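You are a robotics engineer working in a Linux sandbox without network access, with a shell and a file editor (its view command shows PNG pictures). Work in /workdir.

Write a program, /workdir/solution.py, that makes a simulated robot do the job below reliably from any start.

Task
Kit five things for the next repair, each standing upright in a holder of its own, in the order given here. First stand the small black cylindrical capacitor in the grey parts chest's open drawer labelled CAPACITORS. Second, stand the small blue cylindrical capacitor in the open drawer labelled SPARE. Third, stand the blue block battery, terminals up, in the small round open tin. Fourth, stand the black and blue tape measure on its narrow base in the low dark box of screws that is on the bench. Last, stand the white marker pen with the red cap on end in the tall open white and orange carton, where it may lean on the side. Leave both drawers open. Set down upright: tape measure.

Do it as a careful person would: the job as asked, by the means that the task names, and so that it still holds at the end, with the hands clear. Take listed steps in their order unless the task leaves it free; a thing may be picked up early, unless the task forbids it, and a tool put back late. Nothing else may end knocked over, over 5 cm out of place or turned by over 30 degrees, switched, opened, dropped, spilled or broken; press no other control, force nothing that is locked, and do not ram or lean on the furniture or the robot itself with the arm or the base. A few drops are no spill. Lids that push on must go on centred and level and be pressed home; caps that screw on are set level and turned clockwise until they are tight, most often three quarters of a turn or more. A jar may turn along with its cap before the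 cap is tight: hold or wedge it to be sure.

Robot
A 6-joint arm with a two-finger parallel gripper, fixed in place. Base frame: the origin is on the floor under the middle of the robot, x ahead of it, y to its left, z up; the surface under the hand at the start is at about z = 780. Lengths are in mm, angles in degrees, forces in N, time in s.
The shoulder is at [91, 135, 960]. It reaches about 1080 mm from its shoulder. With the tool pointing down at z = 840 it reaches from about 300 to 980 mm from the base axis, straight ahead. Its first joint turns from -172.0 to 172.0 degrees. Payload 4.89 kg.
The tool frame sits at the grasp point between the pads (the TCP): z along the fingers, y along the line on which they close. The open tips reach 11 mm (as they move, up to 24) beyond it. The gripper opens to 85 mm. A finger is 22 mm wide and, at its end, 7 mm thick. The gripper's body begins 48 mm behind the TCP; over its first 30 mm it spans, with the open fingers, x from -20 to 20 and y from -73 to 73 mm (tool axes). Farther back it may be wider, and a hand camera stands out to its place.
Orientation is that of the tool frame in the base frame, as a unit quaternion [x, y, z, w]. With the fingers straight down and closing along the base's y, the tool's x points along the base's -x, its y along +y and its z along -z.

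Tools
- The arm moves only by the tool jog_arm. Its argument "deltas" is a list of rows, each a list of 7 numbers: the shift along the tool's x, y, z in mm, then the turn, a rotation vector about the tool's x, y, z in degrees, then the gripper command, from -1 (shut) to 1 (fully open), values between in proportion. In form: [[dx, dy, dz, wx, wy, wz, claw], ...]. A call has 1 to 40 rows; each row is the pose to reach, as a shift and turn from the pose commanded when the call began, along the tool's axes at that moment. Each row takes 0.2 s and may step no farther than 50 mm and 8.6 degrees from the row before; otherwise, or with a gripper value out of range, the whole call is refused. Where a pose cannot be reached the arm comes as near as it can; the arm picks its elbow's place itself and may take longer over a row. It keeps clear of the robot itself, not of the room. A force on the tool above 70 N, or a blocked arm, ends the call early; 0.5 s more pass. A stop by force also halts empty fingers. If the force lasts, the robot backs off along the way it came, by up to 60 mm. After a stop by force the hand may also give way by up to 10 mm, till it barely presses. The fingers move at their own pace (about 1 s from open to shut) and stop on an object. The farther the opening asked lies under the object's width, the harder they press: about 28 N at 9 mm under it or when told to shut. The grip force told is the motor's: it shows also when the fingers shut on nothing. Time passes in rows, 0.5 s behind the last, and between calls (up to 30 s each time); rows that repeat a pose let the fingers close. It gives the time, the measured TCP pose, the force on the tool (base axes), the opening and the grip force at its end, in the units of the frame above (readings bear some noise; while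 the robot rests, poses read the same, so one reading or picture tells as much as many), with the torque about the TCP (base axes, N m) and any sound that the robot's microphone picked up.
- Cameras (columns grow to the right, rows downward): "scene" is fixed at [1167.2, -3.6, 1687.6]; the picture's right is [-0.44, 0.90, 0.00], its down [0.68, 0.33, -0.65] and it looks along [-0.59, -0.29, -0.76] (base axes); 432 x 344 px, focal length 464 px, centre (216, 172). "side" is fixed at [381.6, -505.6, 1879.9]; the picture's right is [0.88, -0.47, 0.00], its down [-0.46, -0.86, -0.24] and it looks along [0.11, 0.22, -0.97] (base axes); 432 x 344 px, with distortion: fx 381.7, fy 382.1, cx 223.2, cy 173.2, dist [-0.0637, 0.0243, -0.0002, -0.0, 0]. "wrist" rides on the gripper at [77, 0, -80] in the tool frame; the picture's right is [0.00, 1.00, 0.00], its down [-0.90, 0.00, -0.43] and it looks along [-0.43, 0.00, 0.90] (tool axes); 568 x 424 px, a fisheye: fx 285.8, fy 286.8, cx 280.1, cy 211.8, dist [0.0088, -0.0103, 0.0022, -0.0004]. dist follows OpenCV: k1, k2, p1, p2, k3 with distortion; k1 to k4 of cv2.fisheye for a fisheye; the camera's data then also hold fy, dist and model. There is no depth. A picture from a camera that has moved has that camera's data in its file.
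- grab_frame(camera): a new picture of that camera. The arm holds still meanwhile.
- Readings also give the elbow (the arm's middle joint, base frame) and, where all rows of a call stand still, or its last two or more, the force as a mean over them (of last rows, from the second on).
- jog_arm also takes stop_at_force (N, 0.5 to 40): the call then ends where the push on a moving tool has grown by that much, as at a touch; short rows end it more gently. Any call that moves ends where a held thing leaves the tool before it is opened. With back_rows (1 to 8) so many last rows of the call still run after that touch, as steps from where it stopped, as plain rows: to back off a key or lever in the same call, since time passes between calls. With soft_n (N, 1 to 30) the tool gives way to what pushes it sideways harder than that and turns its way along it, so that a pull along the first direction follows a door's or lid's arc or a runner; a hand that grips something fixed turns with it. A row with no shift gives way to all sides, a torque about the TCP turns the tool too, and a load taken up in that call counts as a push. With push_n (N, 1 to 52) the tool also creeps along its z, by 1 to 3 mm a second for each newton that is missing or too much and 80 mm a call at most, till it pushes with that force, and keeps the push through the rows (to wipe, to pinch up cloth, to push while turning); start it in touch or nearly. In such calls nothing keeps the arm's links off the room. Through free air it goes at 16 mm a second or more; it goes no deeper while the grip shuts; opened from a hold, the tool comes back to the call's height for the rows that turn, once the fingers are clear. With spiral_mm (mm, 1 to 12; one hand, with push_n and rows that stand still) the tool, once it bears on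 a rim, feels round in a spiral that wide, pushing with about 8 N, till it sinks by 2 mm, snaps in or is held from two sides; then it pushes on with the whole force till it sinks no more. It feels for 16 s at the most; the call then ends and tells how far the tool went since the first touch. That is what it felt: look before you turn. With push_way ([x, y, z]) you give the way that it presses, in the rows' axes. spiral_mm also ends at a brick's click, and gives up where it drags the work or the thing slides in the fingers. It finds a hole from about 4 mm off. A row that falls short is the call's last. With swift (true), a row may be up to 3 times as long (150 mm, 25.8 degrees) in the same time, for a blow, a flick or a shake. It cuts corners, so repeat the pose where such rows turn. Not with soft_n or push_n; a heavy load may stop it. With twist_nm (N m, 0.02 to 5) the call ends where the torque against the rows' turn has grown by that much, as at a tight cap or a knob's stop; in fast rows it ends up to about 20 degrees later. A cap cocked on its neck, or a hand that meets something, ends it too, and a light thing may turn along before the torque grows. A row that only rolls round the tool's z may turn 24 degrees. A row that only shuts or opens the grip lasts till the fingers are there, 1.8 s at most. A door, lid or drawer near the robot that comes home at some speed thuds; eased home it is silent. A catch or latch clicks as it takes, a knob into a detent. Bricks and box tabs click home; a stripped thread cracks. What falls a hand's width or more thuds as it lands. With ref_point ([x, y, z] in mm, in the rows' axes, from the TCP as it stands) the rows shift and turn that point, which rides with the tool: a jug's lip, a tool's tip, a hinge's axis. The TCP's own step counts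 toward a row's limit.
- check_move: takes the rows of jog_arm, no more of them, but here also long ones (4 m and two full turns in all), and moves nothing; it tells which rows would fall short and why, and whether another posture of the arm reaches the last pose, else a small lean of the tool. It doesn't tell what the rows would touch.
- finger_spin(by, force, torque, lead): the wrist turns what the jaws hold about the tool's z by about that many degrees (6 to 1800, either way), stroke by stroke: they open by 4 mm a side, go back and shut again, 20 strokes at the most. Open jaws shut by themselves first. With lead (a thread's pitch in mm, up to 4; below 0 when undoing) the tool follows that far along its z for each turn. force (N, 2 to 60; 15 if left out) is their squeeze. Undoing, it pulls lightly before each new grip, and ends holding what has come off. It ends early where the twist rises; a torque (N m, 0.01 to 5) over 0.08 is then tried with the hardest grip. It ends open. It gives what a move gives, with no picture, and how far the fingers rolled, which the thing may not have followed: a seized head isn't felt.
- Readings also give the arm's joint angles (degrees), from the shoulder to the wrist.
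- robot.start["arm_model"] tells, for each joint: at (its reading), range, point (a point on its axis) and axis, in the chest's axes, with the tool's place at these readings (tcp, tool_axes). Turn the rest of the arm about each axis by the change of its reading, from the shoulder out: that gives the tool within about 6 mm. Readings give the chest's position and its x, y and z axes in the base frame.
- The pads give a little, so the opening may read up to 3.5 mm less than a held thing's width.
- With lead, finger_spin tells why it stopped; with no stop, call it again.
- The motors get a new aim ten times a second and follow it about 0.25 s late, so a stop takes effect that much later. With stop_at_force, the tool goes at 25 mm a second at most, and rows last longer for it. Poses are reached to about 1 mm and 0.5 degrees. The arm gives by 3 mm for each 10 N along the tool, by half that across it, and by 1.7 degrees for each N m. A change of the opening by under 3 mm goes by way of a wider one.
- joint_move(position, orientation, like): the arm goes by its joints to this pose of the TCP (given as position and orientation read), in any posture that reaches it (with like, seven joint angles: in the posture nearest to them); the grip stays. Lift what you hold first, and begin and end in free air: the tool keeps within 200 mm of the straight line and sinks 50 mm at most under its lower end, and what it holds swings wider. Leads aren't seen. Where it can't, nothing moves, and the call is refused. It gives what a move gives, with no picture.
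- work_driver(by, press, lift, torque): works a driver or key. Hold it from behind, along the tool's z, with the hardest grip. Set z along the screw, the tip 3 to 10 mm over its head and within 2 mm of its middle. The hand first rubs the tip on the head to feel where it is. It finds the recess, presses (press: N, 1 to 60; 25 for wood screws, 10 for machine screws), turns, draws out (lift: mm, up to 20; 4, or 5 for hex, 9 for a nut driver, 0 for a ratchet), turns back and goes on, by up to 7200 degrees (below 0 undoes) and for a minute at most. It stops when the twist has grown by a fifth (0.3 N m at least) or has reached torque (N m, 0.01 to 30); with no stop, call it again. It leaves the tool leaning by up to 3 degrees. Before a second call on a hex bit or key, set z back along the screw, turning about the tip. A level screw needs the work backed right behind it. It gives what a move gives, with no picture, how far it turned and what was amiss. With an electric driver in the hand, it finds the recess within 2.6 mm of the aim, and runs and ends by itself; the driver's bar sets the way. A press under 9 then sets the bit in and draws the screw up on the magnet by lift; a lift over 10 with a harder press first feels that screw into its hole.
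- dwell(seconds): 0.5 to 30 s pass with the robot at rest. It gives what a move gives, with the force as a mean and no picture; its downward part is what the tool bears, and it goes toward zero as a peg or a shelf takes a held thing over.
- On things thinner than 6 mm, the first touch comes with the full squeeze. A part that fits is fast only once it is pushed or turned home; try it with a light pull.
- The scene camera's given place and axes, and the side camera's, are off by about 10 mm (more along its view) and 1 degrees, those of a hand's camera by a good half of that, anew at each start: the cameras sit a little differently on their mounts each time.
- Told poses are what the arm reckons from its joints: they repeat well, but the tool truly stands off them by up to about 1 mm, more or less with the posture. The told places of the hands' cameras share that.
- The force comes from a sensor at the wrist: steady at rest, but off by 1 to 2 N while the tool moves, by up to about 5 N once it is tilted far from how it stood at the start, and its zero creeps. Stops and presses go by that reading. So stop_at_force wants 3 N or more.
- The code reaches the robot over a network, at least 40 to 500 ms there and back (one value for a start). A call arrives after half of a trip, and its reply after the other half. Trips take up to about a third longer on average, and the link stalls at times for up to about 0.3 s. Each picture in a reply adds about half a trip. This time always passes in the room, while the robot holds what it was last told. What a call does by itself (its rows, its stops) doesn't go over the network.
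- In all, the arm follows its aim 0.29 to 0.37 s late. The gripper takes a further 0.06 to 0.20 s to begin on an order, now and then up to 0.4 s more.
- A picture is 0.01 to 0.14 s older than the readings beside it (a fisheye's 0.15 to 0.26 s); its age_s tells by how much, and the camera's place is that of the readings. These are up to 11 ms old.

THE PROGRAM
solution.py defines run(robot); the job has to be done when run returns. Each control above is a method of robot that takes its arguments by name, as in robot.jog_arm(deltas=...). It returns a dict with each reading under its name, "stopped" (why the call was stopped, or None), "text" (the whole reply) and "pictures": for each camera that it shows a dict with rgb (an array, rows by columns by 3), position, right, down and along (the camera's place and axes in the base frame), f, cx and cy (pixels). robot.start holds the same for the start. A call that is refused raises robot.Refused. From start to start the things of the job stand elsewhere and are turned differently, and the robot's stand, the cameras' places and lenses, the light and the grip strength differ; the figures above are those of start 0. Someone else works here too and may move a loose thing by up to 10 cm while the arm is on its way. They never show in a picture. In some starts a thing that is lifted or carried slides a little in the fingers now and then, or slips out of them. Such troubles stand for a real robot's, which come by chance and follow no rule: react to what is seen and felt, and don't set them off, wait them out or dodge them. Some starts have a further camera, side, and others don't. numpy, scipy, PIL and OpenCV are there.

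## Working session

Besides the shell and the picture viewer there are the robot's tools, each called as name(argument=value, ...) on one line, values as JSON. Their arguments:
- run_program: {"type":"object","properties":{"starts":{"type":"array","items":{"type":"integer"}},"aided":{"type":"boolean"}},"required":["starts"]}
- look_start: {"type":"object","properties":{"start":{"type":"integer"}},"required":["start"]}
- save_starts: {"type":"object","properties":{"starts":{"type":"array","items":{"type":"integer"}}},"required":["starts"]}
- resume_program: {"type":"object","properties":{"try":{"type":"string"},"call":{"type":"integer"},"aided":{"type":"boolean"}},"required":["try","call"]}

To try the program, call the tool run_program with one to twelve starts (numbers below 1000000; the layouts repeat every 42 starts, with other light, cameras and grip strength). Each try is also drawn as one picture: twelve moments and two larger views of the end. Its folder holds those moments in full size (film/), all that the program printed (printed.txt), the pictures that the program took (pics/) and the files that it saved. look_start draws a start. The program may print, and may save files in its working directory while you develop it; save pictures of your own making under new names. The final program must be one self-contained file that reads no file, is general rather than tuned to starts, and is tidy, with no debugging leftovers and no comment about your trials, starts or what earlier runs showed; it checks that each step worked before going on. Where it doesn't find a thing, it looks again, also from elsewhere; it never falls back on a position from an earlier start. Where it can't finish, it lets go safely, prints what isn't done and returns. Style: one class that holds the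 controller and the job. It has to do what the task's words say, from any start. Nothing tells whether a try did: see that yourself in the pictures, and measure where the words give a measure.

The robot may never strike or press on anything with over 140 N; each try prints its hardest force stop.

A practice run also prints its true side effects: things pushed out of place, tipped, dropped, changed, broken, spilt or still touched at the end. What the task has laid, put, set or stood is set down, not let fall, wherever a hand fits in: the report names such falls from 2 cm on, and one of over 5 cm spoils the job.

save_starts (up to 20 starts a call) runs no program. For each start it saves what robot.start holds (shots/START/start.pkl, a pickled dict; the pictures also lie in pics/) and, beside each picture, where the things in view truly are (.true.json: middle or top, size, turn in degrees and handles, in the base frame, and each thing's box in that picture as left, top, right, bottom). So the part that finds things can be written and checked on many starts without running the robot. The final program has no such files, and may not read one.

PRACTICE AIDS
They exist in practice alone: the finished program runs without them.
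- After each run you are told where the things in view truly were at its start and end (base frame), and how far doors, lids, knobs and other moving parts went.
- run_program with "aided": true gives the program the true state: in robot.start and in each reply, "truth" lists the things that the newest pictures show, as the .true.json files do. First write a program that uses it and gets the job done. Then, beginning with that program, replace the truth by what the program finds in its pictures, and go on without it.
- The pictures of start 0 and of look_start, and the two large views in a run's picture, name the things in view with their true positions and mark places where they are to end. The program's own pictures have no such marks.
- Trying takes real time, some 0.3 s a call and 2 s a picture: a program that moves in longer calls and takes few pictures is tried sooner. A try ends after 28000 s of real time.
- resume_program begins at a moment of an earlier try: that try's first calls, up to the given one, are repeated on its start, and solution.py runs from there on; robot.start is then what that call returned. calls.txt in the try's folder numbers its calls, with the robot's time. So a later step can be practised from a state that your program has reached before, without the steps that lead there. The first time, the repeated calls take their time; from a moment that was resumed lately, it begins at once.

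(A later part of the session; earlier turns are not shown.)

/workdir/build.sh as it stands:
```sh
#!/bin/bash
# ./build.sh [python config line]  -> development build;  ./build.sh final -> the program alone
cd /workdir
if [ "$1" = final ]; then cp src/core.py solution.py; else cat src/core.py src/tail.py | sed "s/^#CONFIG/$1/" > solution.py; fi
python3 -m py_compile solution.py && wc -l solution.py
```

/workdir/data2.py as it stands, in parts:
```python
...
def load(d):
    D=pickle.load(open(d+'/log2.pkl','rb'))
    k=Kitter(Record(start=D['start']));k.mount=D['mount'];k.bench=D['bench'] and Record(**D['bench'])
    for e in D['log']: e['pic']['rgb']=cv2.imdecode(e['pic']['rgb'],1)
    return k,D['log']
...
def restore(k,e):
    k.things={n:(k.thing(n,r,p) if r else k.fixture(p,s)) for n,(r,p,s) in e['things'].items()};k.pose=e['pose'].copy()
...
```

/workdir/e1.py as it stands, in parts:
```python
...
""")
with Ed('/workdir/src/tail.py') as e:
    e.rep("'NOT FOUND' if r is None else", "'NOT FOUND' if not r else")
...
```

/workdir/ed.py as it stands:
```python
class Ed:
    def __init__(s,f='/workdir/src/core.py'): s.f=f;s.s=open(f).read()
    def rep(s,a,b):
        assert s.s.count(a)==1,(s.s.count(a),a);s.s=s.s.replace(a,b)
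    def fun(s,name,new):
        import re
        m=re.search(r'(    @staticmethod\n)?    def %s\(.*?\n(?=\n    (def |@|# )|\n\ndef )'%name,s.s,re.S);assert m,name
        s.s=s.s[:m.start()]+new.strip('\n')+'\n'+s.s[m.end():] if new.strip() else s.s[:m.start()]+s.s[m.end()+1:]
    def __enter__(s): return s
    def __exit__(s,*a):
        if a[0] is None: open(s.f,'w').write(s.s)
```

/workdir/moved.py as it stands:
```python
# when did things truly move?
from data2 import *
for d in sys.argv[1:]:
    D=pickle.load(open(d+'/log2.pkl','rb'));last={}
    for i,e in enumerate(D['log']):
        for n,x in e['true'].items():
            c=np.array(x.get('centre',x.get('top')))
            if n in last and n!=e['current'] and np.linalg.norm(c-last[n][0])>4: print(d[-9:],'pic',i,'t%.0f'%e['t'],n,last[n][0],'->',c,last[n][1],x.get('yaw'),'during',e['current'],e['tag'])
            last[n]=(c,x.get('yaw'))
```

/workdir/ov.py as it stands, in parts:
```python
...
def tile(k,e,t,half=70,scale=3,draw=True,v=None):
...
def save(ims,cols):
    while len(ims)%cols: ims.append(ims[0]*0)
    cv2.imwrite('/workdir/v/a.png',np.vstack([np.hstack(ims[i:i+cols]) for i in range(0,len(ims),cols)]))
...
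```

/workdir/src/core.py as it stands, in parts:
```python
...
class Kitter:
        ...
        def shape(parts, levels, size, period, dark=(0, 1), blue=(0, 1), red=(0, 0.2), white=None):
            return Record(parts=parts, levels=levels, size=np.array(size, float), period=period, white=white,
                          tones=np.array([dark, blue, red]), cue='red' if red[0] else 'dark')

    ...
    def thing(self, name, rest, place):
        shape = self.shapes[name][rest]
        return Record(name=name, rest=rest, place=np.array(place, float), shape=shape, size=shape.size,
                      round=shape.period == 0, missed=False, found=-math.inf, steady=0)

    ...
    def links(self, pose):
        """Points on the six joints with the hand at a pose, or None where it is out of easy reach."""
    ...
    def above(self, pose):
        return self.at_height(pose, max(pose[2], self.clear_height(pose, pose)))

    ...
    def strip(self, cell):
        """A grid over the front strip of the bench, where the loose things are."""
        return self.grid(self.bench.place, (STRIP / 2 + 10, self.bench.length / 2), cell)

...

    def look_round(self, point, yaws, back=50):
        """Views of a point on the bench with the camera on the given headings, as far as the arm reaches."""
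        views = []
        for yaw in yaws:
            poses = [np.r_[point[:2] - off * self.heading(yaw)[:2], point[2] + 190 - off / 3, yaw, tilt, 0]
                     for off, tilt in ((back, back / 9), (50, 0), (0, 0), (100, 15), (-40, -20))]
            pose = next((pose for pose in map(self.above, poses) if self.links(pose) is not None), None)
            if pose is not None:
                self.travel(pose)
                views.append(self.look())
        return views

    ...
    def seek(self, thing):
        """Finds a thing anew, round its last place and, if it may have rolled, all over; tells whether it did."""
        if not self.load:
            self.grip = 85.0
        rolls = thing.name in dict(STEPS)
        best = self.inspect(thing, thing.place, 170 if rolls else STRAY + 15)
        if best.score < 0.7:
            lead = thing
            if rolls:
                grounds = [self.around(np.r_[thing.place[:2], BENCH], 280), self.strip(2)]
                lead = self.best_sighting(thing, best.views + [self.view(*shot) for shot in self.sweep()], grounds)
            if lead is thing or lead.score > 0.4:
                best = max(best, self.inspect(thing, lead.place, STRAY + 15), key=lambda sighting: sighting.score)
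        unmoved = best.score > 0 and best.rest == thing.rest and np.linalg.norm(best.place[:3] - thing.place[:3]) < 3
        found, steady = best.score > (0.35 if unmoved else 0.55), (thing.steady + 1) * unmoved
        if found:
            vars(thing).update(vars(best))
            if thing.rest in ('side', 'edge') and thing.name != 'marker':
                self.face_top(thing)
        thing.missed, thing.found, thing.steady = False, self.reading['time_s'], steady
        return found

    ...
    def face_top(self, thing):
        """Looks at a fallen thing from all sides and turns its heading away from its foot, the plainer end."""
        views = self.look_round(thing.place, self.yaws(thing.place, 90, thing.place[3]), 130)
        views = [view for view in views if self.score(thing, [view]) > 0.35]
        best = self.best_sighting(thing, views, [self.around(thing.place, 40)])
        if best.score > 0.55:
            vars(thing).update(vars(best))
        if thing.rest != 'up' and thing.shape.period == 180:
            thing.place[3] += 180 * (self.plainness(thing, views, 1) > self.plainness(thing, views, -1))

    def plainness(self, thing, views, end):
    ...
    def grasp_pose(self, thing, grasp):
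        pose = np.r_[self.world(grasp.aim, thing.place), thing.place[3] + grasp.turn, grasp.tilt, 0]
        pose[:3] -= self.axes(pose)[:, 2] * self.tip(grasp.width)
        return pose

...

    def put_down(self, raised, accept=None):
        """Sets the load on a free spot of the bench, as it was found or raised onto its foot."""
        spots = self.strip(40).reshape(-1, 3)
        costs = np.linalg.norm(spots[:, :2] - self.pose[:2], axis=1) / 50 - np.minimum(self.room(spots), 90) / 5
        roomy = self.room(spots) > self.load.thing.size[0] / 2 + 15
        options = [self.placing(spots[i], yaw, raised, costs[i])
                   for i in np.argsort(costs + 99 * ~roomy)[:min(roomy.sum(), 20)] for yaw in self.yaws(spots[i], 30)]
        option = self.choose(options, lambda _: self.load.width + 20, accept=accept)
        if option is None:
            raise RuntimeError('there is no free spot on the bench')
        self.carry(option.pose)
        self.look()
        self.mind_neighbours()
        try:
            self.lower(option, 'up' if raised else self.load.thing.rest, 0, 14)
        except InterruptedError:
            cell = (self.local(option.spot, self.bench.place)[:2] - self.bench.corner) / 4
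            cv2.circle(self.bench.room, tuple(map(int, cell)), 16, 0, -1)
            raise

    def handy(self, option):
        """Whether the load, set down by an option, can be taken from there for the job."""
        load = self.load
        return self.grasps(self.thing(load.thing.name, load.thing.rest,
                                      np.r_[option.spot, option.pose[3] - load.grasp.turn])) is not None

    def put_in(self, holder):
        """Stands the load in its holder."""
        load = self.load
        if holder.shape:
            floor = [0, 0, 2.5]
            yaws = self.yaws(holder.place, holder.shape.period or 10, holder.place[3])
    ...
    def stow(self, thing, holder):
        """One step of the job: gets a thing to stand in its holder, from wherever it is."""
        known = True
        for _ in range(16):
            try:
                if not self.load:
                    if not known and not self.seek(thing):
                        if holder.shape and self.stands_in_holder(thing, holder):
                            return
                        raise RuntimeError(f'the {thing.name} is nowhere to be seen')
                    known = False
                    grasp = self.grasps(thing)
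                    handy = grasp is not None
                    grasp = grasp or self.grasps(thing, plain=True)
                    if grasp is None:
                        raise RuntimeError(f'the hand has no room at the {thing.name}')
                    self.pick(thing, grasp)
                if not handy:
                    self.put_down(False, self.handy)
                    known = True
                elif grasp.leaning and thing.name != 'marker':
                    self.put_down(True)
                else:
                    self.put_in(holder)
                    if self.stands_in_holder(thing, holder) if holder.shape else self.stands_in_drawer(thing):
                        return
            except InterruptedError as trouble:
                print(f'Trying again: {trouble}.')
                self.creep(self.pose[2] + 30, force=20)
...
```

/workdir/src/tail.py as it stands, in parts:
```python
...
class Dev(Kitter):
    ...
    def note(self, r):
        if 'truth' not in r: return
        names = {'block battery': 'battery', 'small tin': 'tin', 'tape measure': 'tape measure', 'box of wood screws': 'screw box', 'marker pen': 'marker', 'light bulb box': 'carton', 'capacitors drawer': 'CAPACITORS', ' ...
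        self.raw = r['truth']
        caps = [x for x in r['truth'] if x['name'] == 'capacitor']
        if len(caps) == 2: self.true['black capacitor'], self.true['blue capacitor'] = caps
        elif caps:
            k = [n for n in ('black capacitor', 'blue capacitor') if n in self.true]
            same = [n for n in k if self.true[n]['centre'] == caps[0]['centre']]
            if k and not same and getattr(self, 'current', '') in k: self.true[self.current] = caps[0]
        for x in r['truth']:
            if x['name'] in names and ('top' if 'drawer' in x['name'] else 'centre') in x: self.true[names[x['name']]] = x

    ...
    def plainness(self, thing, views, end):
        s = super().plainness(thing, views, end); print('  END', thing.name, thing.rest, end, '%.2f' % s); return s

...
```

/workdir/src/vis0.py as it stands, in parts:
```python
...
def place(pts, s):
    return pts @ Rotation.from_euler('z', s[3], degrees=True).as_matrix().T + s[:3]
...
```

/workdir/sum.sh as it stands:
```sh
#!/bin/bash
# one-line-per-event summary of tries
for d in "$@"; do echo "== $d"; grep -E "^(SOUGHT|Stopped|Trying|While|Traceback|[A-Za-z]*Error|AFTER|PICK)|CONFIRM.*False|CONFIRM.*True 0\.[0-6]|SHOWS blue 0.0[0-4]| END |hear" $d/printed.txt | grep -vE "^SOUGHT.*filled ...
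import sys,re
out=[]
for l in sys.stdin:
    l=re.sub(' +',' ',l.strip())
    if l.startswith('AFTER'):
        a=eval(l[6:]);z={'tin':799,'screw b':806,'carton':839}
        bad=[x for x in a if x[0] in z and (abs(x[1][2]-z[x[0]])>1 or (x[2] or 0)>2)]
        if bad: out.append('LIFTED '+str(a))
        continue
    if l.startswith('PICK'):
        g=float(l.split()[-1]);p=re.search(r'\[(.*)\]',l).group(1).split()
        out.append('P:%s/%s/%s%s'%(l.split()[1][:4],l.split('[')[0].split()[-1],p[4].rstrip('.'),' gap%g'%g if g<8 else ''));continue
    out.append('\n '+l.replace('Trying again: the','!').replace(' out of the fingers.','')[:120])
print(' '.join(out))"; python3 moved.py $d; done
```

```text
truly, at the end (base frame, mm): capacitor middle [760.0, -531.0, 919.0], turned 67.0 degrees; capacitors drawer top [764.0, -537.0, 900.0], turned -135.0 degrees; capacitor middle [624.0, -666.0, 919.0], turned 138.0 degrees; spare drawer top [629.0, -672.0, 900.0], turned -135.0 degrees; block battery middle [519.0, -271.0, 806.0], turned 135.0 degrees; small tin middle [518.0, -272.0, 799.0], turned 173.0 degrees; tape measure middle [598.0, -174.0, 816.0], turned 69.0 degrees; box of wood screws middle [598.0, -173.0, 806.0], turned -110.0 degrees; marker pen middle [809.0, -76.0, 850.0], turned -117.0 degrees; light bulb box middle [810.0, -77.0, 839.0], turned 160.0 degrees; wooden stand middle [1882.0, 661.0, 415.0], turned -76.0 degrees; air gun hose middle [898.0, -200.0, 811.0]; iron cord middle [843.0, -292.0, 788.0]; iron heat knob middle [1021.0, -254.0, 848.0], turned to 0.0 degrees (shut 0.0, open 270.0); air flow knob middle [1042.0, -208.0, 848.0], turned to 135.0 degrees (shut 0.0, open 270.0); tin lid middle [919.0, 71.0, 785.0], turned -135.0 degrees
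truly, parts that move: air heat knob turns from 0 (shut) to 270 (open) degrees: 0 at the start, 0 to 0 on the way, 0 at the end; air flow knob turns from 0 (shut) to 270 (open) degrees: 135 at the start, 135 to 135 on the way, 135 at the end; iron heat knob turns from 0 (shut) to 270 (open) degrees: 0 at the start, 0 to 0 on the way, 0 at the end; alcohol spray bottle trigger turns from 0 (shut) to 20 (open) degrees: -0 at the start, -0 to -0 on the way, -0 at the end; right bench drawer slides from 0 (shut) to 300 (open) mm: 0 at the start, 0 to 0 on the way, 0 at the end; capacitors drawer slides from 0 (shut) to 105 (open) mm: 105 at the start, 104.9 to 105 on the way, 104.9 at the end; spare drawer slides from 0 (shut) to 105 (open) mm: 105 at the start, 105 to 105 on the way, 105 at the end; cells drawer slides from 0 (shut) to 105 (open) mm: 0 at the start, 0 to 0 on the way, 0 at the end



















































































































































































































































































































































































































































































































































































































































































































































































































































































































































































































































































































































































































































































































































































































































































































































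














































































































































































































































































































































































































































































































































































































































































































































































































































































































































































































































.

start 20: the program ran to its end; ended at 324 s after 151 calls; force stops 0; side effects: none; picture: runs/016_start20/film.png
truly, at the start (base frame, mm): capacitor middle [370.0, -320.0, 798.0], turned -36.0 degrees; capacitors drawer top [693.0, -608.0, 900.0], turned -135.0 degrees; capacitor middle [400.0, -211.0, 798.0], turned -118.0 degrees; spare drawer top [559.0, -743.0, 900.0], turned -135.0 degrees; block battery middle [439.0, -179.0, 804.0], turned -158.0 degrees; small tin middle [397.0, -428.0, 799.0], turned -166.0 degrees; tape measure middle [604.0, -85.0, 813.0], turned -3.0 degrees; box of wood screws middle [525.0, -230.0, 806.0], turned -156.0 degrees; marker pen middle [685.0, 31.0, 789.0], turned -144.0 degrees; light bulb box middle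 [700.0, -218.0, 839.0], turned 150.0 degrees; wooden stand middle [1811.0, 591.0, 415.0], turned -76.0 degrees
truly, at the end (base frame, mm): capacitor middle [687.0, -602.0, 919.0], turned -36.0 degrees; capacitors drawer top [693.0, -608.0, 900.0], turned -135.0 degrees; capacitor middle [554.0, -737.0, 919.0], turned -169.0 degrees; spare drawer top [559.0, -743.0, 900.0], turned -135.0 degrees; block battery middle [395.0, -427.0, 806.0], turned -155.0 degrees; small tin middle [395.0, -428.0, 799.0], turned -166.0 degrees; tape measure middle [525.0, -228.0, 816.0], turned 25.0 degrees; box of wood screws middle [525.0, -229.0, 806.0], turned -156.0 degrees; marker pen middle [700.0, -216.0, 850.0], turned 54.0 degrees; light bulb box middle [700.0, -218.0, 839.0], turned 150.0 degrees; wooden stand middle [1811.0, 591.0, 415.0], turned -76.0 degrees; air gun hose middle [828.0, -271.0, 811.0]; iron cord middle [772.0, -362.0, 788.0]; tin lid middle [849.0, 0.0, 785.0], turned -135.0 degrees; air flow knob middle [971.0, -279.0, 848.0], turned to 135.0 degrees (shut 0.0, open 270.0); iron heat knob middle [950.0, -324.0, 848.0], turned to 0.0 degrees (shut 0.0, open 270.0)
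truly, parts that move: air heat knob turns from 0 (shut) to 270 (open) degrees: 0 at the start, 0 to 0 on the way, 0 at the end; air flow knob turns from 0 (shut) to 270 (open) degrees: 135 at the start, 135 to 135 on the way, 135 at the end; iron heat knob turns from 0 (shut) to 270 (open) degrees: 0 at the start, 0 to 0 on the way, 0 at the end; alcohol spray bottle trigger turns from 0 (shut) to 20 (open) degrees: -0 at the start, -0 to -0 on the way, -0 at the end; right bench drawer slides from 0 (shut) to 300 (open) mm: 0 at the start, 0 to 0 on the way, 0 at the end; capacitors drawer slides from 0 (shut) to 105 (open) mm: 105 at the start, 105 to 105 on the way, 105 at the end; spare drawer slides from 0 (shut) to 105 (open) mm: 105 at the start, 104.9 to 105 on the way, 104.9 at the end; cells drawer slides from 0 (shut) to 105 (open) mm: 0 at the start, 0 to 0 on the way, 0 at the end



















































































































































































































































































































































































































































































































































































































































































































































































































































































































































































































































































































































































































































































































































































































































































































































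














































































































































































































































































































































































































































































































































































































































































































































































































































































































































































































































.

start 26: the program ran to its end; ended at 707 s after 314 calls; force stops 0; side effects: none; picture: runs/016_start26/film.png
truly, at the start (base frame, mm): capacitor middle [608.0, -314.0, 798.0], turned -108.0 degrees; capacitors drawer top [729.0, -643.0, 900.0], turned -135.0 degrees; capacitor middle [511.0, -355.0, 798.0], turned 52.0 degrees; spare drawer top [594.0, -778.0, 900.0], turned -135.0 degrees; block battery middle [562.0, -139.0, 804.0], turned 170.0 degrees; small tin middle [360.0, -575.0, 799.0], turned -33.0 degrees; tape measure middle [650.0, -254.0, 813.0], turned 18.0 degrees; box of wood screws middle [425.0, -305.0, 806.0], turned 137.0 degrees; marker pen middle [815.0, 17.0, 789.0], turned -166.0 degrees; light bulb box middle [633.0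, -108.0, 839.0], turned 179.0 degrees; wooden stand middle [1846.0, 555.0, 415.0], turned -76.0 degrees
truly, at the end (base frame, mm): capacitors drawer top [729.0, -643.0, 900.0], turned -135.0 degrees; spare drawer top [594.0, -778.0, 900.0], turned -135.0 degrees; block battery middle [360.0, -575.0, 806.0], turned 164.0 degrees; small tin middle [360.0, -575.0, 799.0], turned -33.0 degrees; tape measure middle [424.0, -305.0, 816.0], turned -43.0 degrees; box of wood screws middle [425.0, -305.0, 806.0], turned 137.0 degrees; marker pen middle [634.0, -105.0, 850.0], turned 93.0 degrees; light bulb box middle [633.0, -108.0, 839.0], turned 179.0 degrees; tin lid middle [884.0, -35.0, 785.0], turned -135.0 degrees; air gun hose middle [863.0, -306.0, 811.0]; iron cord middle [807.0, -398.0, 788.0]; right bench drawer middle [535.0, -358.0, 666.0], slid to 0.0 (shut 0.0, open 300.0); air heat knob middle [1027.0, -269.0, 848.0], turned to 0.0 degrees (shut 0.0, open 270.0); air flow knob middle [1007.0, -314.0, 848.0], turned to 135.0 degrees (shut 0.0, open 270.0)
truly, parts that move: air heat knob turns from 0 (shut) to 270 (open) degrees: 0 at the start, 0 to 0 on the way, 0 at the end; air flow knob turns from 0 (shut) to 270 (open) degrees: 135 at the start, 135 to 135 on the way, 135 at the end; iron heat knob turns from 0 (shut) to 270 (open) degrees: 0 at the start, 0 to 0 on the way, 0 at the end; air switch turns from -12 (shut) to 12 (open) degrees: -12 at the start, -12 to -12 on the way, -12 at the end; alcohol spray bottle trigger turns from 0 (shut) to 20 (open) degrees: -0 at the start, -0 to -0 on the way, -0 at the end; right bench drawer slides from 0 (shut) to 300 (open) mm: 0 at the start, 0 to 0 on the way, 0 at the end; capacitors drawer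 slides from 0 (shut) to 105 (open) mm: 105 at the start, 105 to 105 on the way, 105 at the end; spare drawer slides from 0 (shut) to 105 (open) mm: 105 at the start, 104.9 to 105 on the way, 104.9 at the end















































































































































































































































































































































































































































































































































































































































































































































































































































































































































































































































































































































































































































































































































































































































































































































































































































































































































































































































































































































































































































































































































































































































































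


















































































































































































































































































































.

start 1: the program ran to its end; ended at 408 s after 188 calls; force stops 0; side effects: none; picture: runs/016_start1/film.png
truly, at the start (base frame, mm): capacitor middle [420.0, -96.0, 798.0], turned -75.0 degrees; capacitors drawer top [658.0, -572.0, 900.0], turned -135.0 degrees; capacitor middle [388.0, -229.0, 798.0], turned -136.0 degrees; spare drawer top [523.0, -707.0, 900.0], turned -135.0 degrees; block battery middle [292.0, -235.0, 804.0], turned 161.0 degrees; small tin middle [380.0, -349.0, 799.0], turned 57.0 degrees; tape measure middle [720.0, 2.0, 813.0], turned 176.0 degrees; box of wood screws middle [532.0, -214.0, 806.0], turned -45.0 degrees; marker pen middle [731.0, 161.0, 789.0], turned 1.0 degrees; light bulb box middle [685.0, -142.0, 839.0], turned 44.0 degrees; wooden stand middle [1775.0, 626.0, 415.0], turned -76.0 degrees; capacitors drawer middle [669.0, -583.0, 913.0], slid to 105.0 (shut 0.0, open 105.0); spare drawer middle [534.0, -718.0, 913.0], slid to 105.0 (shut 0.0, open 105.0); mobile phone middle [541.0, -505.0, 784.0], turned 150.0 degrees; paint brush middle [435.0, -597.0, 787.0], turned -47.0 degrees; charging plug middle [581.0, -436.0, 784.0], turned 150.0 degrees
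truly, at the end (base frame, mm): capacitor middle [652.0, -568.0, 919.0], turned -73.0 degrees; capacitors drawer top [658.0, -572.0, 900.0], turned -135.0 degrees; spare drawer top [523.0, -707.0, 900.0], turned -135.0 degrees; block battery middle [380.0, -350.0, 806.0], turned 163.0 degrees; small tin middle [380.0, -350.0, 799.0], turned 56.0 degrees; tape measure middle [529.0, -215.0, 816.0], turned 134.0 degrees; box of wood screws middle [532.0, -215.0, 806.0], turned -46.0 degrees; marker pen middle [687.0, -143.0, 850.0], turned -139.0 degrees; light bulb box middle [685.0, -142.0, 839.0], turned 44.0 degrees; wooden stand middle [1775.0, 626.0, 415.0], turned -76.0 degrees; air gun hose middle [792.0, -235.0, 811.0]; iron cord middle [736.0, -327.0, 788.0]; iron heat knob middle [915.0, -289.0, 848.0], turned to 0.0 degrees (shut 0.0, open 270.0); air flow knob middle [936.0, -243.0, 848.0], turned to 135.0 degrees (shut 0.0, open 270.0); alcohol spray bottle trigger middle [848.0, -424.0, 960.0], turned to -0.0 degrees (shut 0.0, open 20.0); air heat knob middle [957.0, -198.0, 848.0], turned to 0.0 degrees (shut 0.0, open 270.0)
truly, parts that move: capacitors drawer slides from 0 (shut) to 105 (open) mm: 105 at the start, 105 to 105 on the way, 105 at the end; spare drawer slides from 0 (shut) to 105 (open) mm: 105 at the start, 104.9 to 105 on the way, 104.9 at the end; air heat knob turns from 0 (shut) to 270 (open) degrees: 0 at the start, 0 to 0 on the way, 0 at the end; air flow knob turns from 0 (shut) to 270 (open) degrees: 135 at the start, 135 to 135 on the way, 135 at the end; iron heat knob turns from 0 (shut) to 270 (open) degrees: 0 at the start, 0 to 0 on the way, 0 at the end; alcohol spray bottle trigger turns from 0 (shut) to 20 (open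) degrees: -0 at the start, -0 to -0 on the way, -0 at the end; right bench drawer slides from 0 (shut) to 300 (open) mm: 0 at the start, 0 to 0 on the way, 0 at the end; cells drawer slides from 0 (shut) to 105 (open) mm: 0 at the start, 0 to 0 on the way, 0 at the end

















































































































































































































































































































































































































































































































































































































































































































































































































































































































































































































































































































































































































































































































































































































































































































































































































































































































































































































































































































































































































































































































































































































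
















































































































































































































































































































































































.

start 2: the program ran to its end; ended at 350 s after 158 calls; force stops 0; side effects: none; picture: runs/016_start2/film.png
truly, at the start (base frame, mm): capacitor middle [587.0, -172.0, 798.0], turned -59.0 degrees; capacitors drawer top [764.0, -537.0, 900.0], turned -135.0 degrees; capacitor middle [348.0, -276.0, 798.0], turned 178.0 degrees; spare drawer top [629.0, -672.0, 900.0], turned -135.0 degrees; block battery middle [632.0, -52.0, 804.0], turned 13.0 degrees; small tin middle [465.0, -412.0, 799.0], turned 170.0 degrees; tape measure middle [405.0, -178.0, 813.0], turned 23.0 degrees; box of wood screws middle [508.0, -259.0, 806.0], turned 51.0 degrees; marker pen middle [743.0, 152.0, 789.0], turned -106.0 degrees; light bulb box middle [682.0, -146.0, 839.0], turned -116.0 degrees; wooden stand middle [1882.0, 661.0, 415.0], turned -76.0 degrees
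truly, at the end (base frame, mm): capacitor middle [759.0, -531.0, 919.0], turned -159.0 degrees; capacitors drawer top [764.0, -537.0, 900.0], turned -135.0 degrees; capacitor middle [624.0, -666.0, 919.0], turned 180.0 degrees; spare drawer top [629.0, -672.0, 900.0], turned -135.0 degrees; block battery middle [463.0, -410.0, 806.0], turned 14.0 degrees; small tin middle [464.0, -411.0, 799.0], turned 169.0 degrees; tape measure middle [507.0, -259.0, 816.0], turned 51.0 degrees; box of wood screws middle [508.0, -259.0, 806.0], turned 51.0 degrees; marker pen middle [680.0, -147.0, 850.0], turned -112.0 degrees; light bulb box middle [682.0, -146.0, 839.0], turned -116.0 degrees; air gun hose middle [898.0, -200.0, 811.0]; iron cord middle [843.0, -292.0, 788.0]; tin lid middle [919.0, 71.0, 785.0], turned -135.0 degrees; charging plug middle [687.0, -401.0, 784.0], turned 150.0 degrees; right bench drawer middle [570.0, -252.0, 666.0], slid to 0.0 (shut 0.0, open 300.0); iron heat knob middle [1021.0, -254.0, 848.0], turned to 0.0 degrees (shut 0.0, open 270.0)
truly, parts that move: air heat knob turns from 0 (shut) to 270 (open) degrees: 0 at the start, 0 to 0 on the way, 0 at the end; air flow knob turns from 0 (shut) to 270 (open) degrees: 135 at the start, 135 to 135 on the way, 135 at the end; iron heat knob turns from 0 (shut) to 270 (open) degrees: 0 at the start, 0 to 0 on the way, 0 at the end; alcohol spray bottle trigger turns from 0 (shut) to 20 (open) degrees: -0 at the start, -0 to -0 on the way, -0 at the end; right bench drawer slides from 0 (shut) to 300 (open) mm: 0 at the start, 0 to 0 on the way, 0 at the end; capacitors drawer slides from 0 (shut) to 105 (open) mm: 105 at the start, 104.9 to 105 on the way, 104.9 at the end; spare drawer slides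 from 0 (shut) to 105 (open) mm: 105 at the start, 104.9 to 105 on the way, 104.9 at the end; cells drawer slides from 0 (shut) to 105 (open) mm: 0 at the start, 0 to 0 on the way, 0 at the end






























































































































































































































































































































































































































































































































































































































































































































































































































































































































































































































































































































































































































































































































































































































































































































































































































































































































































































































































































































































































































































































































































































































































































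



































































































































































































































































































.

start 3: the program ran to its end; ended at 936 s after 454 calls; force stops 0; side effects: none; picture: runs/016_start3/film.png
truly, at the start (base frame, mm): capacitor middle [312.0, -337.0, 798.0], turned 166.0 degrees; capacitors drawer top [693.0, -537.0, 900.0], turned -135.0 degrees; capacitor middle [378.0, -495.0, 798.0], turned -1.0 degrees; spare drawer top [559.0, -672.0, 900.0], turned -135.0 degrees; block battery middle [465.0, -195.0, 804.0], turned -52.0 degrees; small tin middle [288.0, -223.0, 799.0], turned 117.0 degrees; tape measure middle [360.0, -173.0, 813.0], turned 68.0 degrees; box of wood screws middle [374.0, -395.0, 806.0], turned -134.0 degrees; marker pen middle [777.0, 220.0, 789.0], turned -6.0 degrees; light bulb box middle [615.0, -76.0, 839.0], turned 170.0 degrees; wooden stand middle [1811.0, 661.0, 415.0], turned -76.0 degrees; capacitors drawer middle [704.0, -548.0, 913.0], slid to 105.0 (shut 0.0, open 105.0); mobile phone middle [576.0, -470.0, 784.0], turned 150.0 degrees; spare drawer middle [569.0, -683.0, 913.0], slid to 105.0 (shut 0.0, open 105.0); paint brush middle [481.0, -551.0, 787.0], turned -47.0 degrees; charging plug middle [616.0, -401.0, 784.0], turned 150.0 degrees
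truly, at the end (base frame, mm): capacitor middle [688.0, -532.0, 919.0], turned 180.0 degrees; capacitors drawer top [693.0, -537.0, 900.0], turned -135.0 degrees; capacitor middle [553.0, -667.0, 919.0], turned 0.0 degrees; spare drawer top [559.0, -672.0, 900.0], turned -135.0 degrees; block battery middle [287.0, -223.0, 806.0], turned -26.0 degrees; small tin middle [287.0, -223.0, 799.0], turned 117.0 degrees; tape measure middle [373.0, -393.0, 816.0], turned 45.0 degrees; box of wood screws middle [373.0, -395.0, 806.0], turned -134.0 degrees; marker pen middle [716.0, 25.0, 789.0], turned 0.0 degrees; light bulb box middle [615.0, -76.0, 839.0], turned 170.0 degrees; wooden stand middle [1811.0, 661.0, 415.0], turned -76.0 degrees; tin lid middle [849.0, 71.0, 785.0], turned -135.0 degrees; air gun hose middle [828.0, -200.0, 811.0]; air heat knob middle [992.0, -163.0, 848.0], turned to 0.0 degrees (shut 0.0, open 270.0); iron cord middle [772.0, -292.0, 788.0]; air flow knob middle [971.0, -208.0, 848.0], turned to 135.0 degrees (shut 0.0, open 270.0)
truly, parts that move: capacitors drawer slides from 0 (shut) to 105 (open) mm: 105 at the start, 104.9 to 105 on the way, 105 at the end; spare drawer slides from 0 (shut) to 105 (open) mm: 105 at the start, 105 to 105 on the way, 105 at the end; air heat knob turns from 0 (shut) to 270 (open) degrees: 0 at the start, 0 to 0 on the way, 0 at the end; air flow knob turns from 0 (shut) to 270 (open) degrees: 135 at the start, 135 to 135 on the way, 135 at the end; iron heat knob turns from 0 (shut) to 270 (open) degrees: 0 at the start, 0 to 0 on the way, 0 at the end; air switch turns from -12 (shut) to 12 (open) degrees: -12 at the start, -12 to -12 on the way, -12 at the end; alcohol spray bottle trigger turns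 from 0 (shut) to 20 (open) degrees: -0 at the start, -0 to -0 on the way, -0 at the end; right bench drawer slides from 0 (shut) to 300 (open) mm: 0 at the start, 0 to 0 on the way, 0 at the end




























































































































































































































































































































































































































































































































































































































































































































































































































































































































































































































































































































































































































































































































































































































































































































































































































































































































































































































































































































































































































































































































































































































































































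





































































































































































































































































































.
```

```bash
cd /workdir && ./sum.sh runs/016_start{4,5,6,20,26,1,2,3} | cut -c1-170
```

```text
== runs/016_start4
P:blac/up/0 P:blue/up/0 P:batt/up/0 gap2.4 P:tape/up/0 
 SHOWS blue 0.047 P:mark/side/-45 
 SOUGHT carton filled [ 650.1 -186.7 780. 19.4] 0.63 ERR [-0.9 -0.7] -0.6 tilt 0 [651.0, -186.0, 839.0]
16_start4 pic 13 t40 screw box [ 534. -333.  806.] -> [ 684. -611. 1486.] -152.0 -135.0 during  survey/survey/visit
16_start4 pic 14 t58 screw box [ 684. -611. 1486.] -> [ 534. -333.  806.] -135.0 -152.0 during black capacitor pick
== runs/016_start5
P:blac/up/10 P:blue/up/15 P:batt/up/0 P:tape/up/0 P:mark/side/0 P:mark/side/-45
== runs/016_start6
P:blac/up/5 P:blue/up/0 P:batt/up/0 P:tape/up/0 P:mark/side/-45
16_start6 pic 13 t39 screw box [ 598. -173.  806.] -> [ 755. -611. 1486.] -110.0 -135.0 during  survey/survey/visit
16_start6 pic 14 t56 screw box [ 755. -611. 1486.] -> [ 598. -173.  806.] -135.0 -110.0 during black capacitor pick
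== runs/016_start20
P:blac/up/0 P:blue/up/5 P:batt/up/0 gap7.9 P:tape/up/0 
 SHOWS blue 0.049 P:mark/side/-45
6_start20 pic 13 t41 screw box [ 525. -230.  806.] -> [ 684. -681. 1486.] -156.0 -135.0 during  survey/survey/visit
6_start20 pic 14 t58 screw box [ 684. -681. 1486.] -> [ 525. -230.  806.] -135.0 -156.0 during black capacitor pick
== runs/016_start26
P:blac/up/10 P:blue/up/15 
 ! blue capacitor slipped 
 END blue capacitor side 1 0.68 
 END blue capacitor side -1 0.70 
 SOUGHT blue capacitor side [ 494.3 -353.8 780. -48.4] 0.84 ERR [ 2.3 -3.8] -84.4 tilt 90 [492.0, -350.0, 788.0] P:blue/side/-52 
 END blue capacitor side 1 0.61 
 END blue capacitor side -1 0.81 
 SOUGHT blue capacitor side [ 387.8 -488.1 780. 92.5] 1.00 ERR [-0.2 -5.1] -89.5 tilt 90 [388.0, -483.0, 788.0] P:blue/side/0 
 ! blue capacitor slipped 
 END blue capacitor side 1 0.65 
 END blue capacitor side -1 0.82 
 SOUGHT blue capacitor side [ 387.3 -488. 780. 92.5] 1.00 ERR [ 0.3 -5. ] -89.5 tilt 90 [387.0, -483.0, 788.0] P:blue/side/0 P:blue/side/-52 
 SOUGHT blue capacitor up [ 385.3 -452.6 780. -45.5] 1.00 ERR [-0.7 0.4] 0.0 tilt 2 [386.0, -453.0, 798.0] P:blue/up/15 P:batt/up/0 gap2.4 
 SOUGHT carton up [ 633. -107.6 780. 0.4] 0.78 ERR [-0. 0.4] 1.4 tilt 0 [633.0, -108.0, 839.0] 
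 ! carton seemed to have moved. 
 SOUGHT battery up [ 561.9 -139.2 780. -14.1] 0.86 ERR [-0.1 -0.2] -4.1 tilt 0 [562.0, -139.0, 804.0] P:batt/up/0 gap2.4 P:tape/up/0 P:mark/side/0 P:mark/side/-45
6_start26 pic 13 t43 screw box [ 425. -305.  806.] -> [ 719. -717. 1486.] 137.0 -135.0 during  survey/survey/visit
6_start26 pic 14 t60 screw box [ 719. -717. 1486.] -> [ 425. -305.  806.] -135.0 137.0 during black capacitor pick
== runs/016_start1
P:blac/up/0 P:blue/up/0 P:batt/up/0 
 ! battery slipped 
 SOUGHT battery up [ 372.8 -269.2 780. -16.5] 0.94 ERR [-0.2 -0.2] 2.5 tilt 0 [373.0, -269.0, 804.0] P:batt/up/0 P:tape/up/0 P:mark/side/0 P:mark/side/-45
== runs/016_start2
P:blac/up/5 
 CONFIRM black capacitor True 0.68 by [-1.4 0.4 0. ] ERR [-1.4 0.7] 0.0 tilt 0 P:blue/up/0 P:batt/up/0 gap3.4 P:tape/up/0 
 SHOWS blue 0.036 P:mark/side/-45 
 SOUGHT carton filled [ 681.5 -147.3 780. -26.9] 0.69 ERR [-0.5 -1.3] -0.9 tilt 0 [682.0, -146.0, 839.0]
== runs/016_start3
P:blac/up/0 
 ! black capacitor slipped 
 SOUGHT black capacitor up [ 487.4 -329.5 780. -46. ] 0.98 ERR [ 0.4 -0.5] 0.0 tilt 0 [487.0, -329.0, 798.0] P:blac/up/0 P:blue/up/0 P:batt/up/0 
 SOUGHT tape measure up [ 359.5 -172.6 780. 65.8] 0.84 ERR [-0.5 0.4] -2.2 tilt 1 [360.0, -173.0, 813.0] 
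 ! tape measure seemed to have moved. 
 SOUGHT battery up [ 465.7 -195.3 780. -47.6] 0.99 ERR [ 0.7 -0.3] 4.4 tilt 0 [465.0, -195.0, 804.0] P:batt/up/0 P:tape/up/0 P:mark/side/0 P:mark/side/0 
 CONFIRM marker False 0.00 by [0. 0. 0.] ERR [-48.5 78.8] 6.3 tilt 162 
 ! marker is not where it was. 
 SOUGHT marker side [765.3 -1.3 780. -5.5] 0.95 ERR [ 0.3 -1.3] 0.5 tilt 162 [765.0, 0.0, 789.0] P:mark/side/0 P:mark/side/0 P:mark/side/0 P:mark/side/0 P:mark/side/0 P:m
 Stopped: the marker would not go in. Not done: marker in carton.
```

```bash
cd /workdir && grep -v '^$' runs/016_start3/printed.txt | awk '/PICK marker/{f=1} f' | grep -E "^(PICK|LOWER|AFTER|SOUGHT|  CONFIRM)" | cut -c1-150 | head -30; grep BENCH runs/016_start3/printed.txt; grep -h "SHOWS" runs/016*/printed.txt | awk '{printf "%s ", $3} NR%9==0{print ""}'
```

```text
PICK marker side [777.5 220.5 807.4  -6.8   0.    0. ] 38.0 gap 230.1
  CONFIRM marker True 0.96 by [0.6 0.  0.3] ERR [1.1 0.5] -0.5 tilt 0
  CONFIRM marker True 0.88 by [ 0.9  0.2 -0.2] ERR [2.  0.8] -0.7 tilt 0
LOWER marker [717.2  79.1 807.6   0.    0.    0. ]
AFTER [('marker', [716.0, 79.0, 789.0], 0), ('carton', [615.0, -76.0, 839.0], 0)]
PICK marker side [717.5  79.1 807.4   0.3   0.    0. ] 38.0 gap 79.1
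  CONFIRM marker True 0.99 by [-1.  -0.4  0. ] ERR [ 0.5 -0.2] 0.3 tilt 0
  CONFIRM marker False 0.00 by [0. 0. 0.] ERR [-48.5  78.8] 6.3 tilt 162
SOUGHT marker side [765.3  -1.3 780.   -5.5] 0.95 ERR [ 0.3 -1.3] 0.5 tilt 162 [765.0, 0.0, 789.0]
PICK marker side [765.3  -1.3 807.4  -5.5   0.    0. ] 38.0 gap 41.1
  CONFIRM marker True 0.99 by [ 0.4 -0.6  0. ] ERR [ 0.6 -1.9] 0.5 tilt 162
  CONFIRM marker True 0.78 by [-1.1  0.4 -0.3] ERR [-0.5 -1.6] 0.2 tilt 162
LOWER marker [716.8  22.6 807.2   0.    0.    0. ]
AFTER [('marker', [715.0, 24.0, 789.0], 162), ('carton', [615.0, -76.0, 839.0], 0)]
PICK marker side [716.5  22.6 807.4  -0.    0.    0. ] 38.0 gap 46.9
  CONFIRM marker True 0.99 by [ 0. -1.  0.] ERR [ 1.5 -2.4] -0.0 tilt 162
  CONFIRM marker True 0.77 by [-1.   0.6  0. ] ERR [ 0.5 -1.8] -0.0 tilt 162
LOWER marker [716.4  22.6 807.6   0.    0.    0. ]
AFTER [('marker', [716.0, 24.0, 789.0], 162), ('carton', [615.0, -76.0, 839.0], 0)]
PICK marker side [716.5  22.6 807.4   0.    0.    0. ] 38.0 gap 46.9
  CONFIRM marker True 0.98 by [ 1. -1.  0.] ERR [ 1.5 -2.4] 0.0 tilt 162
  CONFIRM marker True 0.77 by [-1.2  0.2 -0.1] ERR [ 0.3 -2.2] -0.1 tilt 162
LOWER marker [716.4  22.6 807.4   0.    0.    0. ]
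AFTER [('marker', [715.0, 24.0, 789.0], 162), ('carton', [615.0, -76.0, 839.0], 0)]
PICK marker side [716.5  22.6 807.4   0.    0.    0. ] 38.0 gap 46.9
  CONFIRM marker True 0.98 by [-0.4 -0.4  0. ] ERR [ 1.1 -1.8] 0.0 tilt 162
  CONFIRM marker True 0.78 by [-0.9  0.2  0. ] ERR [ 0.3 -1.5] 0.0 tilt 162
LOWER marker [716.6  22.6 807.    0.    0.    0. ]
AFTER [('marker', [716.0, 25.0, 789.0], 162), ('carton', [615.0, -76.0, 839.0], 0)]
PICK marker side [716.5  22.6 807.4   0.    0.    0. ] 38.0 gap 46.9
BENCH [ 618.5 -106.8  780.   -46. ] 1039.1953280465448 MOUNT [ 1.3  2.2  6.8 -0.1  0.2 -0.2]
0.566 0.544 0.430 0.179 0.136 0.103 0.151 0.130 0.131 
0.486 0.651 0.511 0.036 0.157 0.137 0.326 0.303 0.322 
0.473 0.516 0.462 0.049 0.131 0.142 0.134 0.127 0.152 
0.430 0.565 0.547 0.183 0.052 0.168 0.330 0.327 0.312 
0.544 0.672 0.636 0.091 0.181 0.078 0.539 0.522 0.482 
0.122 0.201 0.047 0.316 0.324 0.320 0.424 0.624 0.637 
0.063 0.156 0.115 0.343 0.301 0.331 0.618 0.666 0.519 
0.069 0.171 0.130 0.142 0.132 0.132 
```

```bash
cd /workdir && cat > t16.py <<'EOF'
from ov import *
k,L=load('runs/016_start3');restore(k,L[-4]);k.load=None
t=k.things['marker'];print(t.place,k.arm.range.T)
for tilt in (-45,-38,-52):
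    g=Record(aim=[49,0,10],turn=0,tilt=tilt,width=18);p=k.grasp_pose(t,g)
    print(tilt,k.links(p) is not None,k.above(p)[2],k.links(k.above(p)) is not None,k.links(p+[0,0,30,0,0,0]) is not None)
k,L=load('runs/016_start26');ims=[]
for i,e in enumerate(L):
    if 'face_top' in e['tag'] or (e['tag']=='look_round' and e['current']=='blue capacitor'):
        x=e['true']['blue capacitor'];t=k.thing('blue capacitor','side',[*x['centre'][:2],780,0])
        im=tile(k,e,t,36,3.1,draw=False);cv2.putText(im,str(i),(4,14),0,.5,(0,0,255),1);ims.append(im)
save(ims[:14],7)
EOF
python3 t16.py
```

```text
[716.5   22.46 780.    -0.11] [[-170.  -95.    2.  -66. -170. -175.]
 [ 170.  112.  164.  273.  170.  175.]]
-45 False 940.68472954047 False False
-38 True 940.5834635744212 False True
-52 False 940.5521723154358 False False
```

View /workdir/v/a.png

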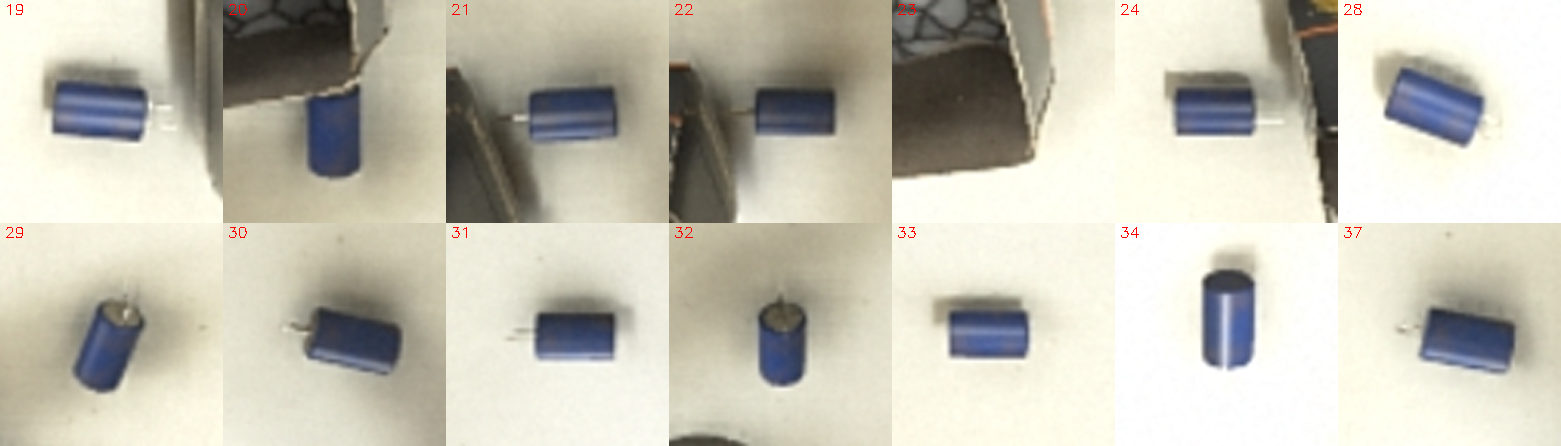

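```bash
cd /workdir && cat > e3.py <<'EOF'
from ed import Ed
with Ed() as e:
    e.fun('handy', '''    def handy(self, option):
        """Whether the empty hand could take the load for the job from where an option sets it down."""
        load, thing = self.load, self.load.thing
        self.load, place = None, thing.place
        grasps = []
        for error in (-5, 5):
            thing.place = np.r_[option.spot, option.pose[3] - load.grasp.turn + error]
            grasps.append(self.grasps(thing))
        self.load, thing.place = load, place
        return all(grasps)
''')
    e.rep("missed=False, found=-math.inf, steady=0)", "missed=False, found=-math.inf, steady=0, unclear=False)")
    e.rep("""            thing.place[3] += 180 * (self.plainness(thing, views, 1) > self.plainness(thing, views, -1))
""", """            lead = self.plainness(thing, views, 1) - self.plainness(thing, views, -1)
            thing.place[3] += 180 * (lead > 0)
            thing.unclear = abs(lead) < 0.06
""")
    e.rep("""        known = True
        for _ in range(16):""", """        known, shifted = True, False
        for _ in range(20):""")
    e.rep("""                    grasp = self.grasps(thing)
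                    handy""", """                    grasp = None if thing.unclear and not shifted else self.grasps(thing)
                    handy""")
    e.rep("""                    self.put_down(False, self.handy)
                    known = True
""", """                    unclear = thing.unclear
                    self.put_down(False, self.handy)
                    known, shifted = not unclear, True
""")
with Ed('/workdir/src/tail.py') as e:
    e.rep("            if x['name'] in names and (", "            if x.get('centre', [0, 0, 0])[2] < 1200 and x['name'] in names and (")
EOF
python3 e3.py && ./build.sh && cat > t17.py <<'EOF'
from ov import *
import time
k,L=load('runs/016_start3');e=[e for e in L if e['tag']=='put_down' and e['current']=='marker'][0];restore(k,e)
t=k.things['marker'];k.grip=0
free=np.ones(k.strip(4).shape[:2],np.uint8);k.bench.room=k.bench.room
k.load=Record(thing=t,grasp=Record(turn=0,tilt=0),width=17,underside=np.array([0,0,27.]),foot=None,cloud=e['cloud'])
class S(Exception):pass
def carry(g): print(g);raise S
k.carry=carry;t0=time.time()
try:k.put_down(False,k.handy)
except S: print(time.time()-t0)
EOF
python3 t17.py
```

```text
1267 solution.py
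[717.49  79.14 807.   -30.     0.     0.  ]
0.28142690658569336
```

run_program(starts=[3,7,8,9,10,12,14,15,16,17], aided=true)

```text
start 3: the program ran to its end; ended at 570 s after 254 calls; force stops 0; side effects: none; picture: runs/017_start3/film.png
truly, at the start (base frame, mm): capacitor middle [312.0, -337.0, 798.0], turned 166.0 degrees; capacitors drawer top [693.0, -537.0, 900.0], turned -135.0 degrees; capacitor middle [378.0, -495.0, 798.0], turned -1.0 degrees; spare drawer top [559.0, -672.0, 900.0], turned -135.0 degrees; block battery middle [465.0, -195.0, 804.0], turned -52.0 degrees; small tin middle [288.0, -223.0, 799.0], turned 117.0 degrees; tape measure middle [360.0, -173.0, 813.0], turned 68.0 degrees; box of wood screws middle [374.0, -395.0, 806.0], turned -134.0 degrees; marker pen middle [777.0, 220.0, 789.0], turned -6.0 degrees; light bulb box middle [615.0, -76.0, 839.0], turned 170.0 degrees; wooden stand middle [1811.0, 661.0, 415.0], turned -76.0 degrees; capacitors drawer middle [704.0, -548.0, 913.0], slid to 105.0 (shut 0.0, open 105.0); mobile phone middle [576.0, -470.0, 784.0], turned 150.0 degrees; spare drawer middle [569.0, -683.0, 913.0], slid to 105.0 (shut 0.0, open 105.0); paint brush middle [481.0, -551.0, 787.0], turned -47.0 degrees; charging plug middle [616.0, -401.0, 784.0], turned 150.0 degrees
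truly, at the end (base frame, mm): capacitor middle [688.0, -532.0, 919.0], turned 168.0 degrees; capacitors drawer top [693.0, -537.0, 900.0], turned -135.0 degrees; capacitor middle [553.0, -667.0, 919.0], turned 0.0 degrees; spare drawer top [559.0, -672.0, 900.0], turned -135.0 degrees; block battery middle [287.0, -225.0, 806.0], turned -26.0 degrees; small tin middle [287.0, -224.0, 799.0], turned 117.0 degrees; tape measure middle [376.0, -397.0, 816.0], turned 47.0 degrees; box of wood screws middle [375.0, -396.0, 806.0], turned -134.0 degrees; marker pen middle [622.0, -78.0, 850.0], turned -41.0 degrees; light bulb box middle [615.0, -76.0, 839.0], turned 170.0 degrees; tin lid middle [849.0, 71.0, 785.0], turned -135.0 degrees; air gun hose middle [828.0, -200.0, 811.0]; iron cord middle [772.0, -292.0, 788.0]; right bench drawer middle [499.0, -252.0, 666.0], slid to 0.0 (shut 0.0, open 300.0); air flow knob middle [971.0, -208.0, 848.0], turned to 135.0 degrees (shut 0.0, open 270.0); air heat knob middle [992.0, -163.0, 848.0], turned to 0.0 degrees (shut 0.0, open 270.0)
truly, parts that move: capacitors drawer slides from 0 (shut) to 105 (open) mm: 105 at the start, 105 to 105 on the way, 105 at the end; spare drawer slides from 0 (shut) to 105 (open) mm: 105 at the start, 105 to 105 on the way, 105 at the end; air heat knob turns from 0 (shut) to 270 (open) degrees: 0 at the start, 0 to 0 on the way, 0 at the end; air flow knob turns from 0 (shut) to 270 (open) degrees: 135 at the start, 135 to 135 on the way, 135 at the end; iron heat knob turns from 0 (shut) to 270 (open) degrees: 0 at the start, 0 to 0 on the way, 0 at the end; air switch turns from -12 (shut) to 12 (open) degrees: -12 at the start, -12 to -12 on the way, -12 at the end; alcohol spray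 bottle trigger turns from 0 (shut) to 20 (open) degrees: -0 at the start, -0 to -0 on the way, -0 at the end; right bench drawer slides from 0 (shut) to 300 (open) mm: 0 at the start, 0 to 0 on the way, 0 at the end







































































































































































































































































































































































































































































































































































































































































































































































































































































































































































































































































































































































































































































































































































































































































































































































































































































































































































































































































































































































































































































































































































































































































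


























































































































































































































































































































.

start 7: the program ran to its end; ended at 554 s after 253 calls; force stops 0; side effects: screw box was pushed out of place; picture: runs/017_start7/film.png
truly, at the start (base frame, mm): capacitor middle [414.0, -148.0, 798.0], turned 103.0 degrees; capacitors drawer top [693.0, -537.0, 900.0], turned -135.0 degrees; capacitor middle [388.0, -169.0, 798.0], turned -125.0 degrees; spare drawer top [559.0, -672.0, 900.0], turned -135.0 degrees; block battery middle [555.0, -163.0, 804.0], turned -32.0 degrees; small tin middle [225.0, -349.0, 799.0], turned -158.0 degrees; tape measure middle [495.0, -74.0, 813.0], turned -123.0 degrees; box of wood screws middle [486.0, -227.0, 806.0], turned 45.0 degrees; marker pen middle [774.0, 219.0, 789.0], turned 82.0 degrees; light bulb box middle [687.0, -158.0, 839.0], turned 150.0 degrees; wooden stand middle [1811.0, 661.0, 415.0], turned -76.0 degrees
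truly, at the end (base frame, mm): capacitor middle [689.0, -533.0, 919.0], turned -9.0 degrees; capacitors drawer top [693.0, -537.0, 900.0], turned -135.0 degrees; capacitor middle [553.0, -667.0, 919.0], turned -124.0 degrees; spare drawer top [559.0, -672.0, 900.0], turned -135.0 degrees; block battery middle [223.0, -352.0, 806.0], turned -36.0 degrees; small tin middle [223.0, -351.0, 799.0], turned -157.0 degrees; tape measure middle [306.0, -273.0, 816.0], turned -120.0 degrees; box of wood screws middle [317.0, -280.0, 806.0], turned 60.0 degrees; marker pen middle [774.0, 219.0, 789.0], turned 82.0 degrees; light bulb box middle [687.0, -158.0, 839.0], turned 150.0 degrees; paint brush middle [405.0, -539.0, 787.0], turned -47.0 degrees; right bench drawer middle [499.0, -252.0, 666.0], slid to 0.0 (shut 0.0, open 300.0); mobile phone middle [576.0, -470.0, 784.0], turned 150.0 degrees; charging plug middle [616.0, -401.0, 784.0], turned 150.0 degrees
truly, parts that move: air heat knob turns from 0 (shut) to 270 (open) degrees: 0 at the start, 0 to 0 on the way, 0 at the end; air flow knob turns from 0 (shut) to 270 (open) degrees: 135 at the start, 135 to 135 on the way, 135 at the end; iron heat knob turns from 0 (shut) to 270 (open) degrees: 0 at the start, 0 to 0 on the way, 0 at the end; air switch turns from -12 (shut) to 12 (open) degrees: -12 at the start, -12 to -12 on the way, -12 at the end; alcohol spray bottle trigger turns from 0 (shut) to 20 (open) degrees: -0 at the start, -0 to -0 on the way, -0 at the end; right bench drawer slides from 0 (shut) to 300 (open) mm: 0 at the start, 0 to 0 on the way, 0 at the end; capacitors drawer slides from 0 (shut) to 105 (open) mm: 105 at the start, 105 to 105 on the way, 105 at the end; spare drawer slides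 from 0 (shut) to 105 (open) mm: 105 at the start, 105 to 105 on the way, 105 at the end







































































































































































































































































































































































































































































































































































































































































































































































































































































































































































































































































































































































































































































































































































































































































































































































































































































































































































































































































































































































































































































































































































































































































































































































































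


























































































































































































.

start 8: the program ran to its end; ended at 429 s after 190 calls; force stops 0; side effects: none; picture: runs/017_start8/film.png
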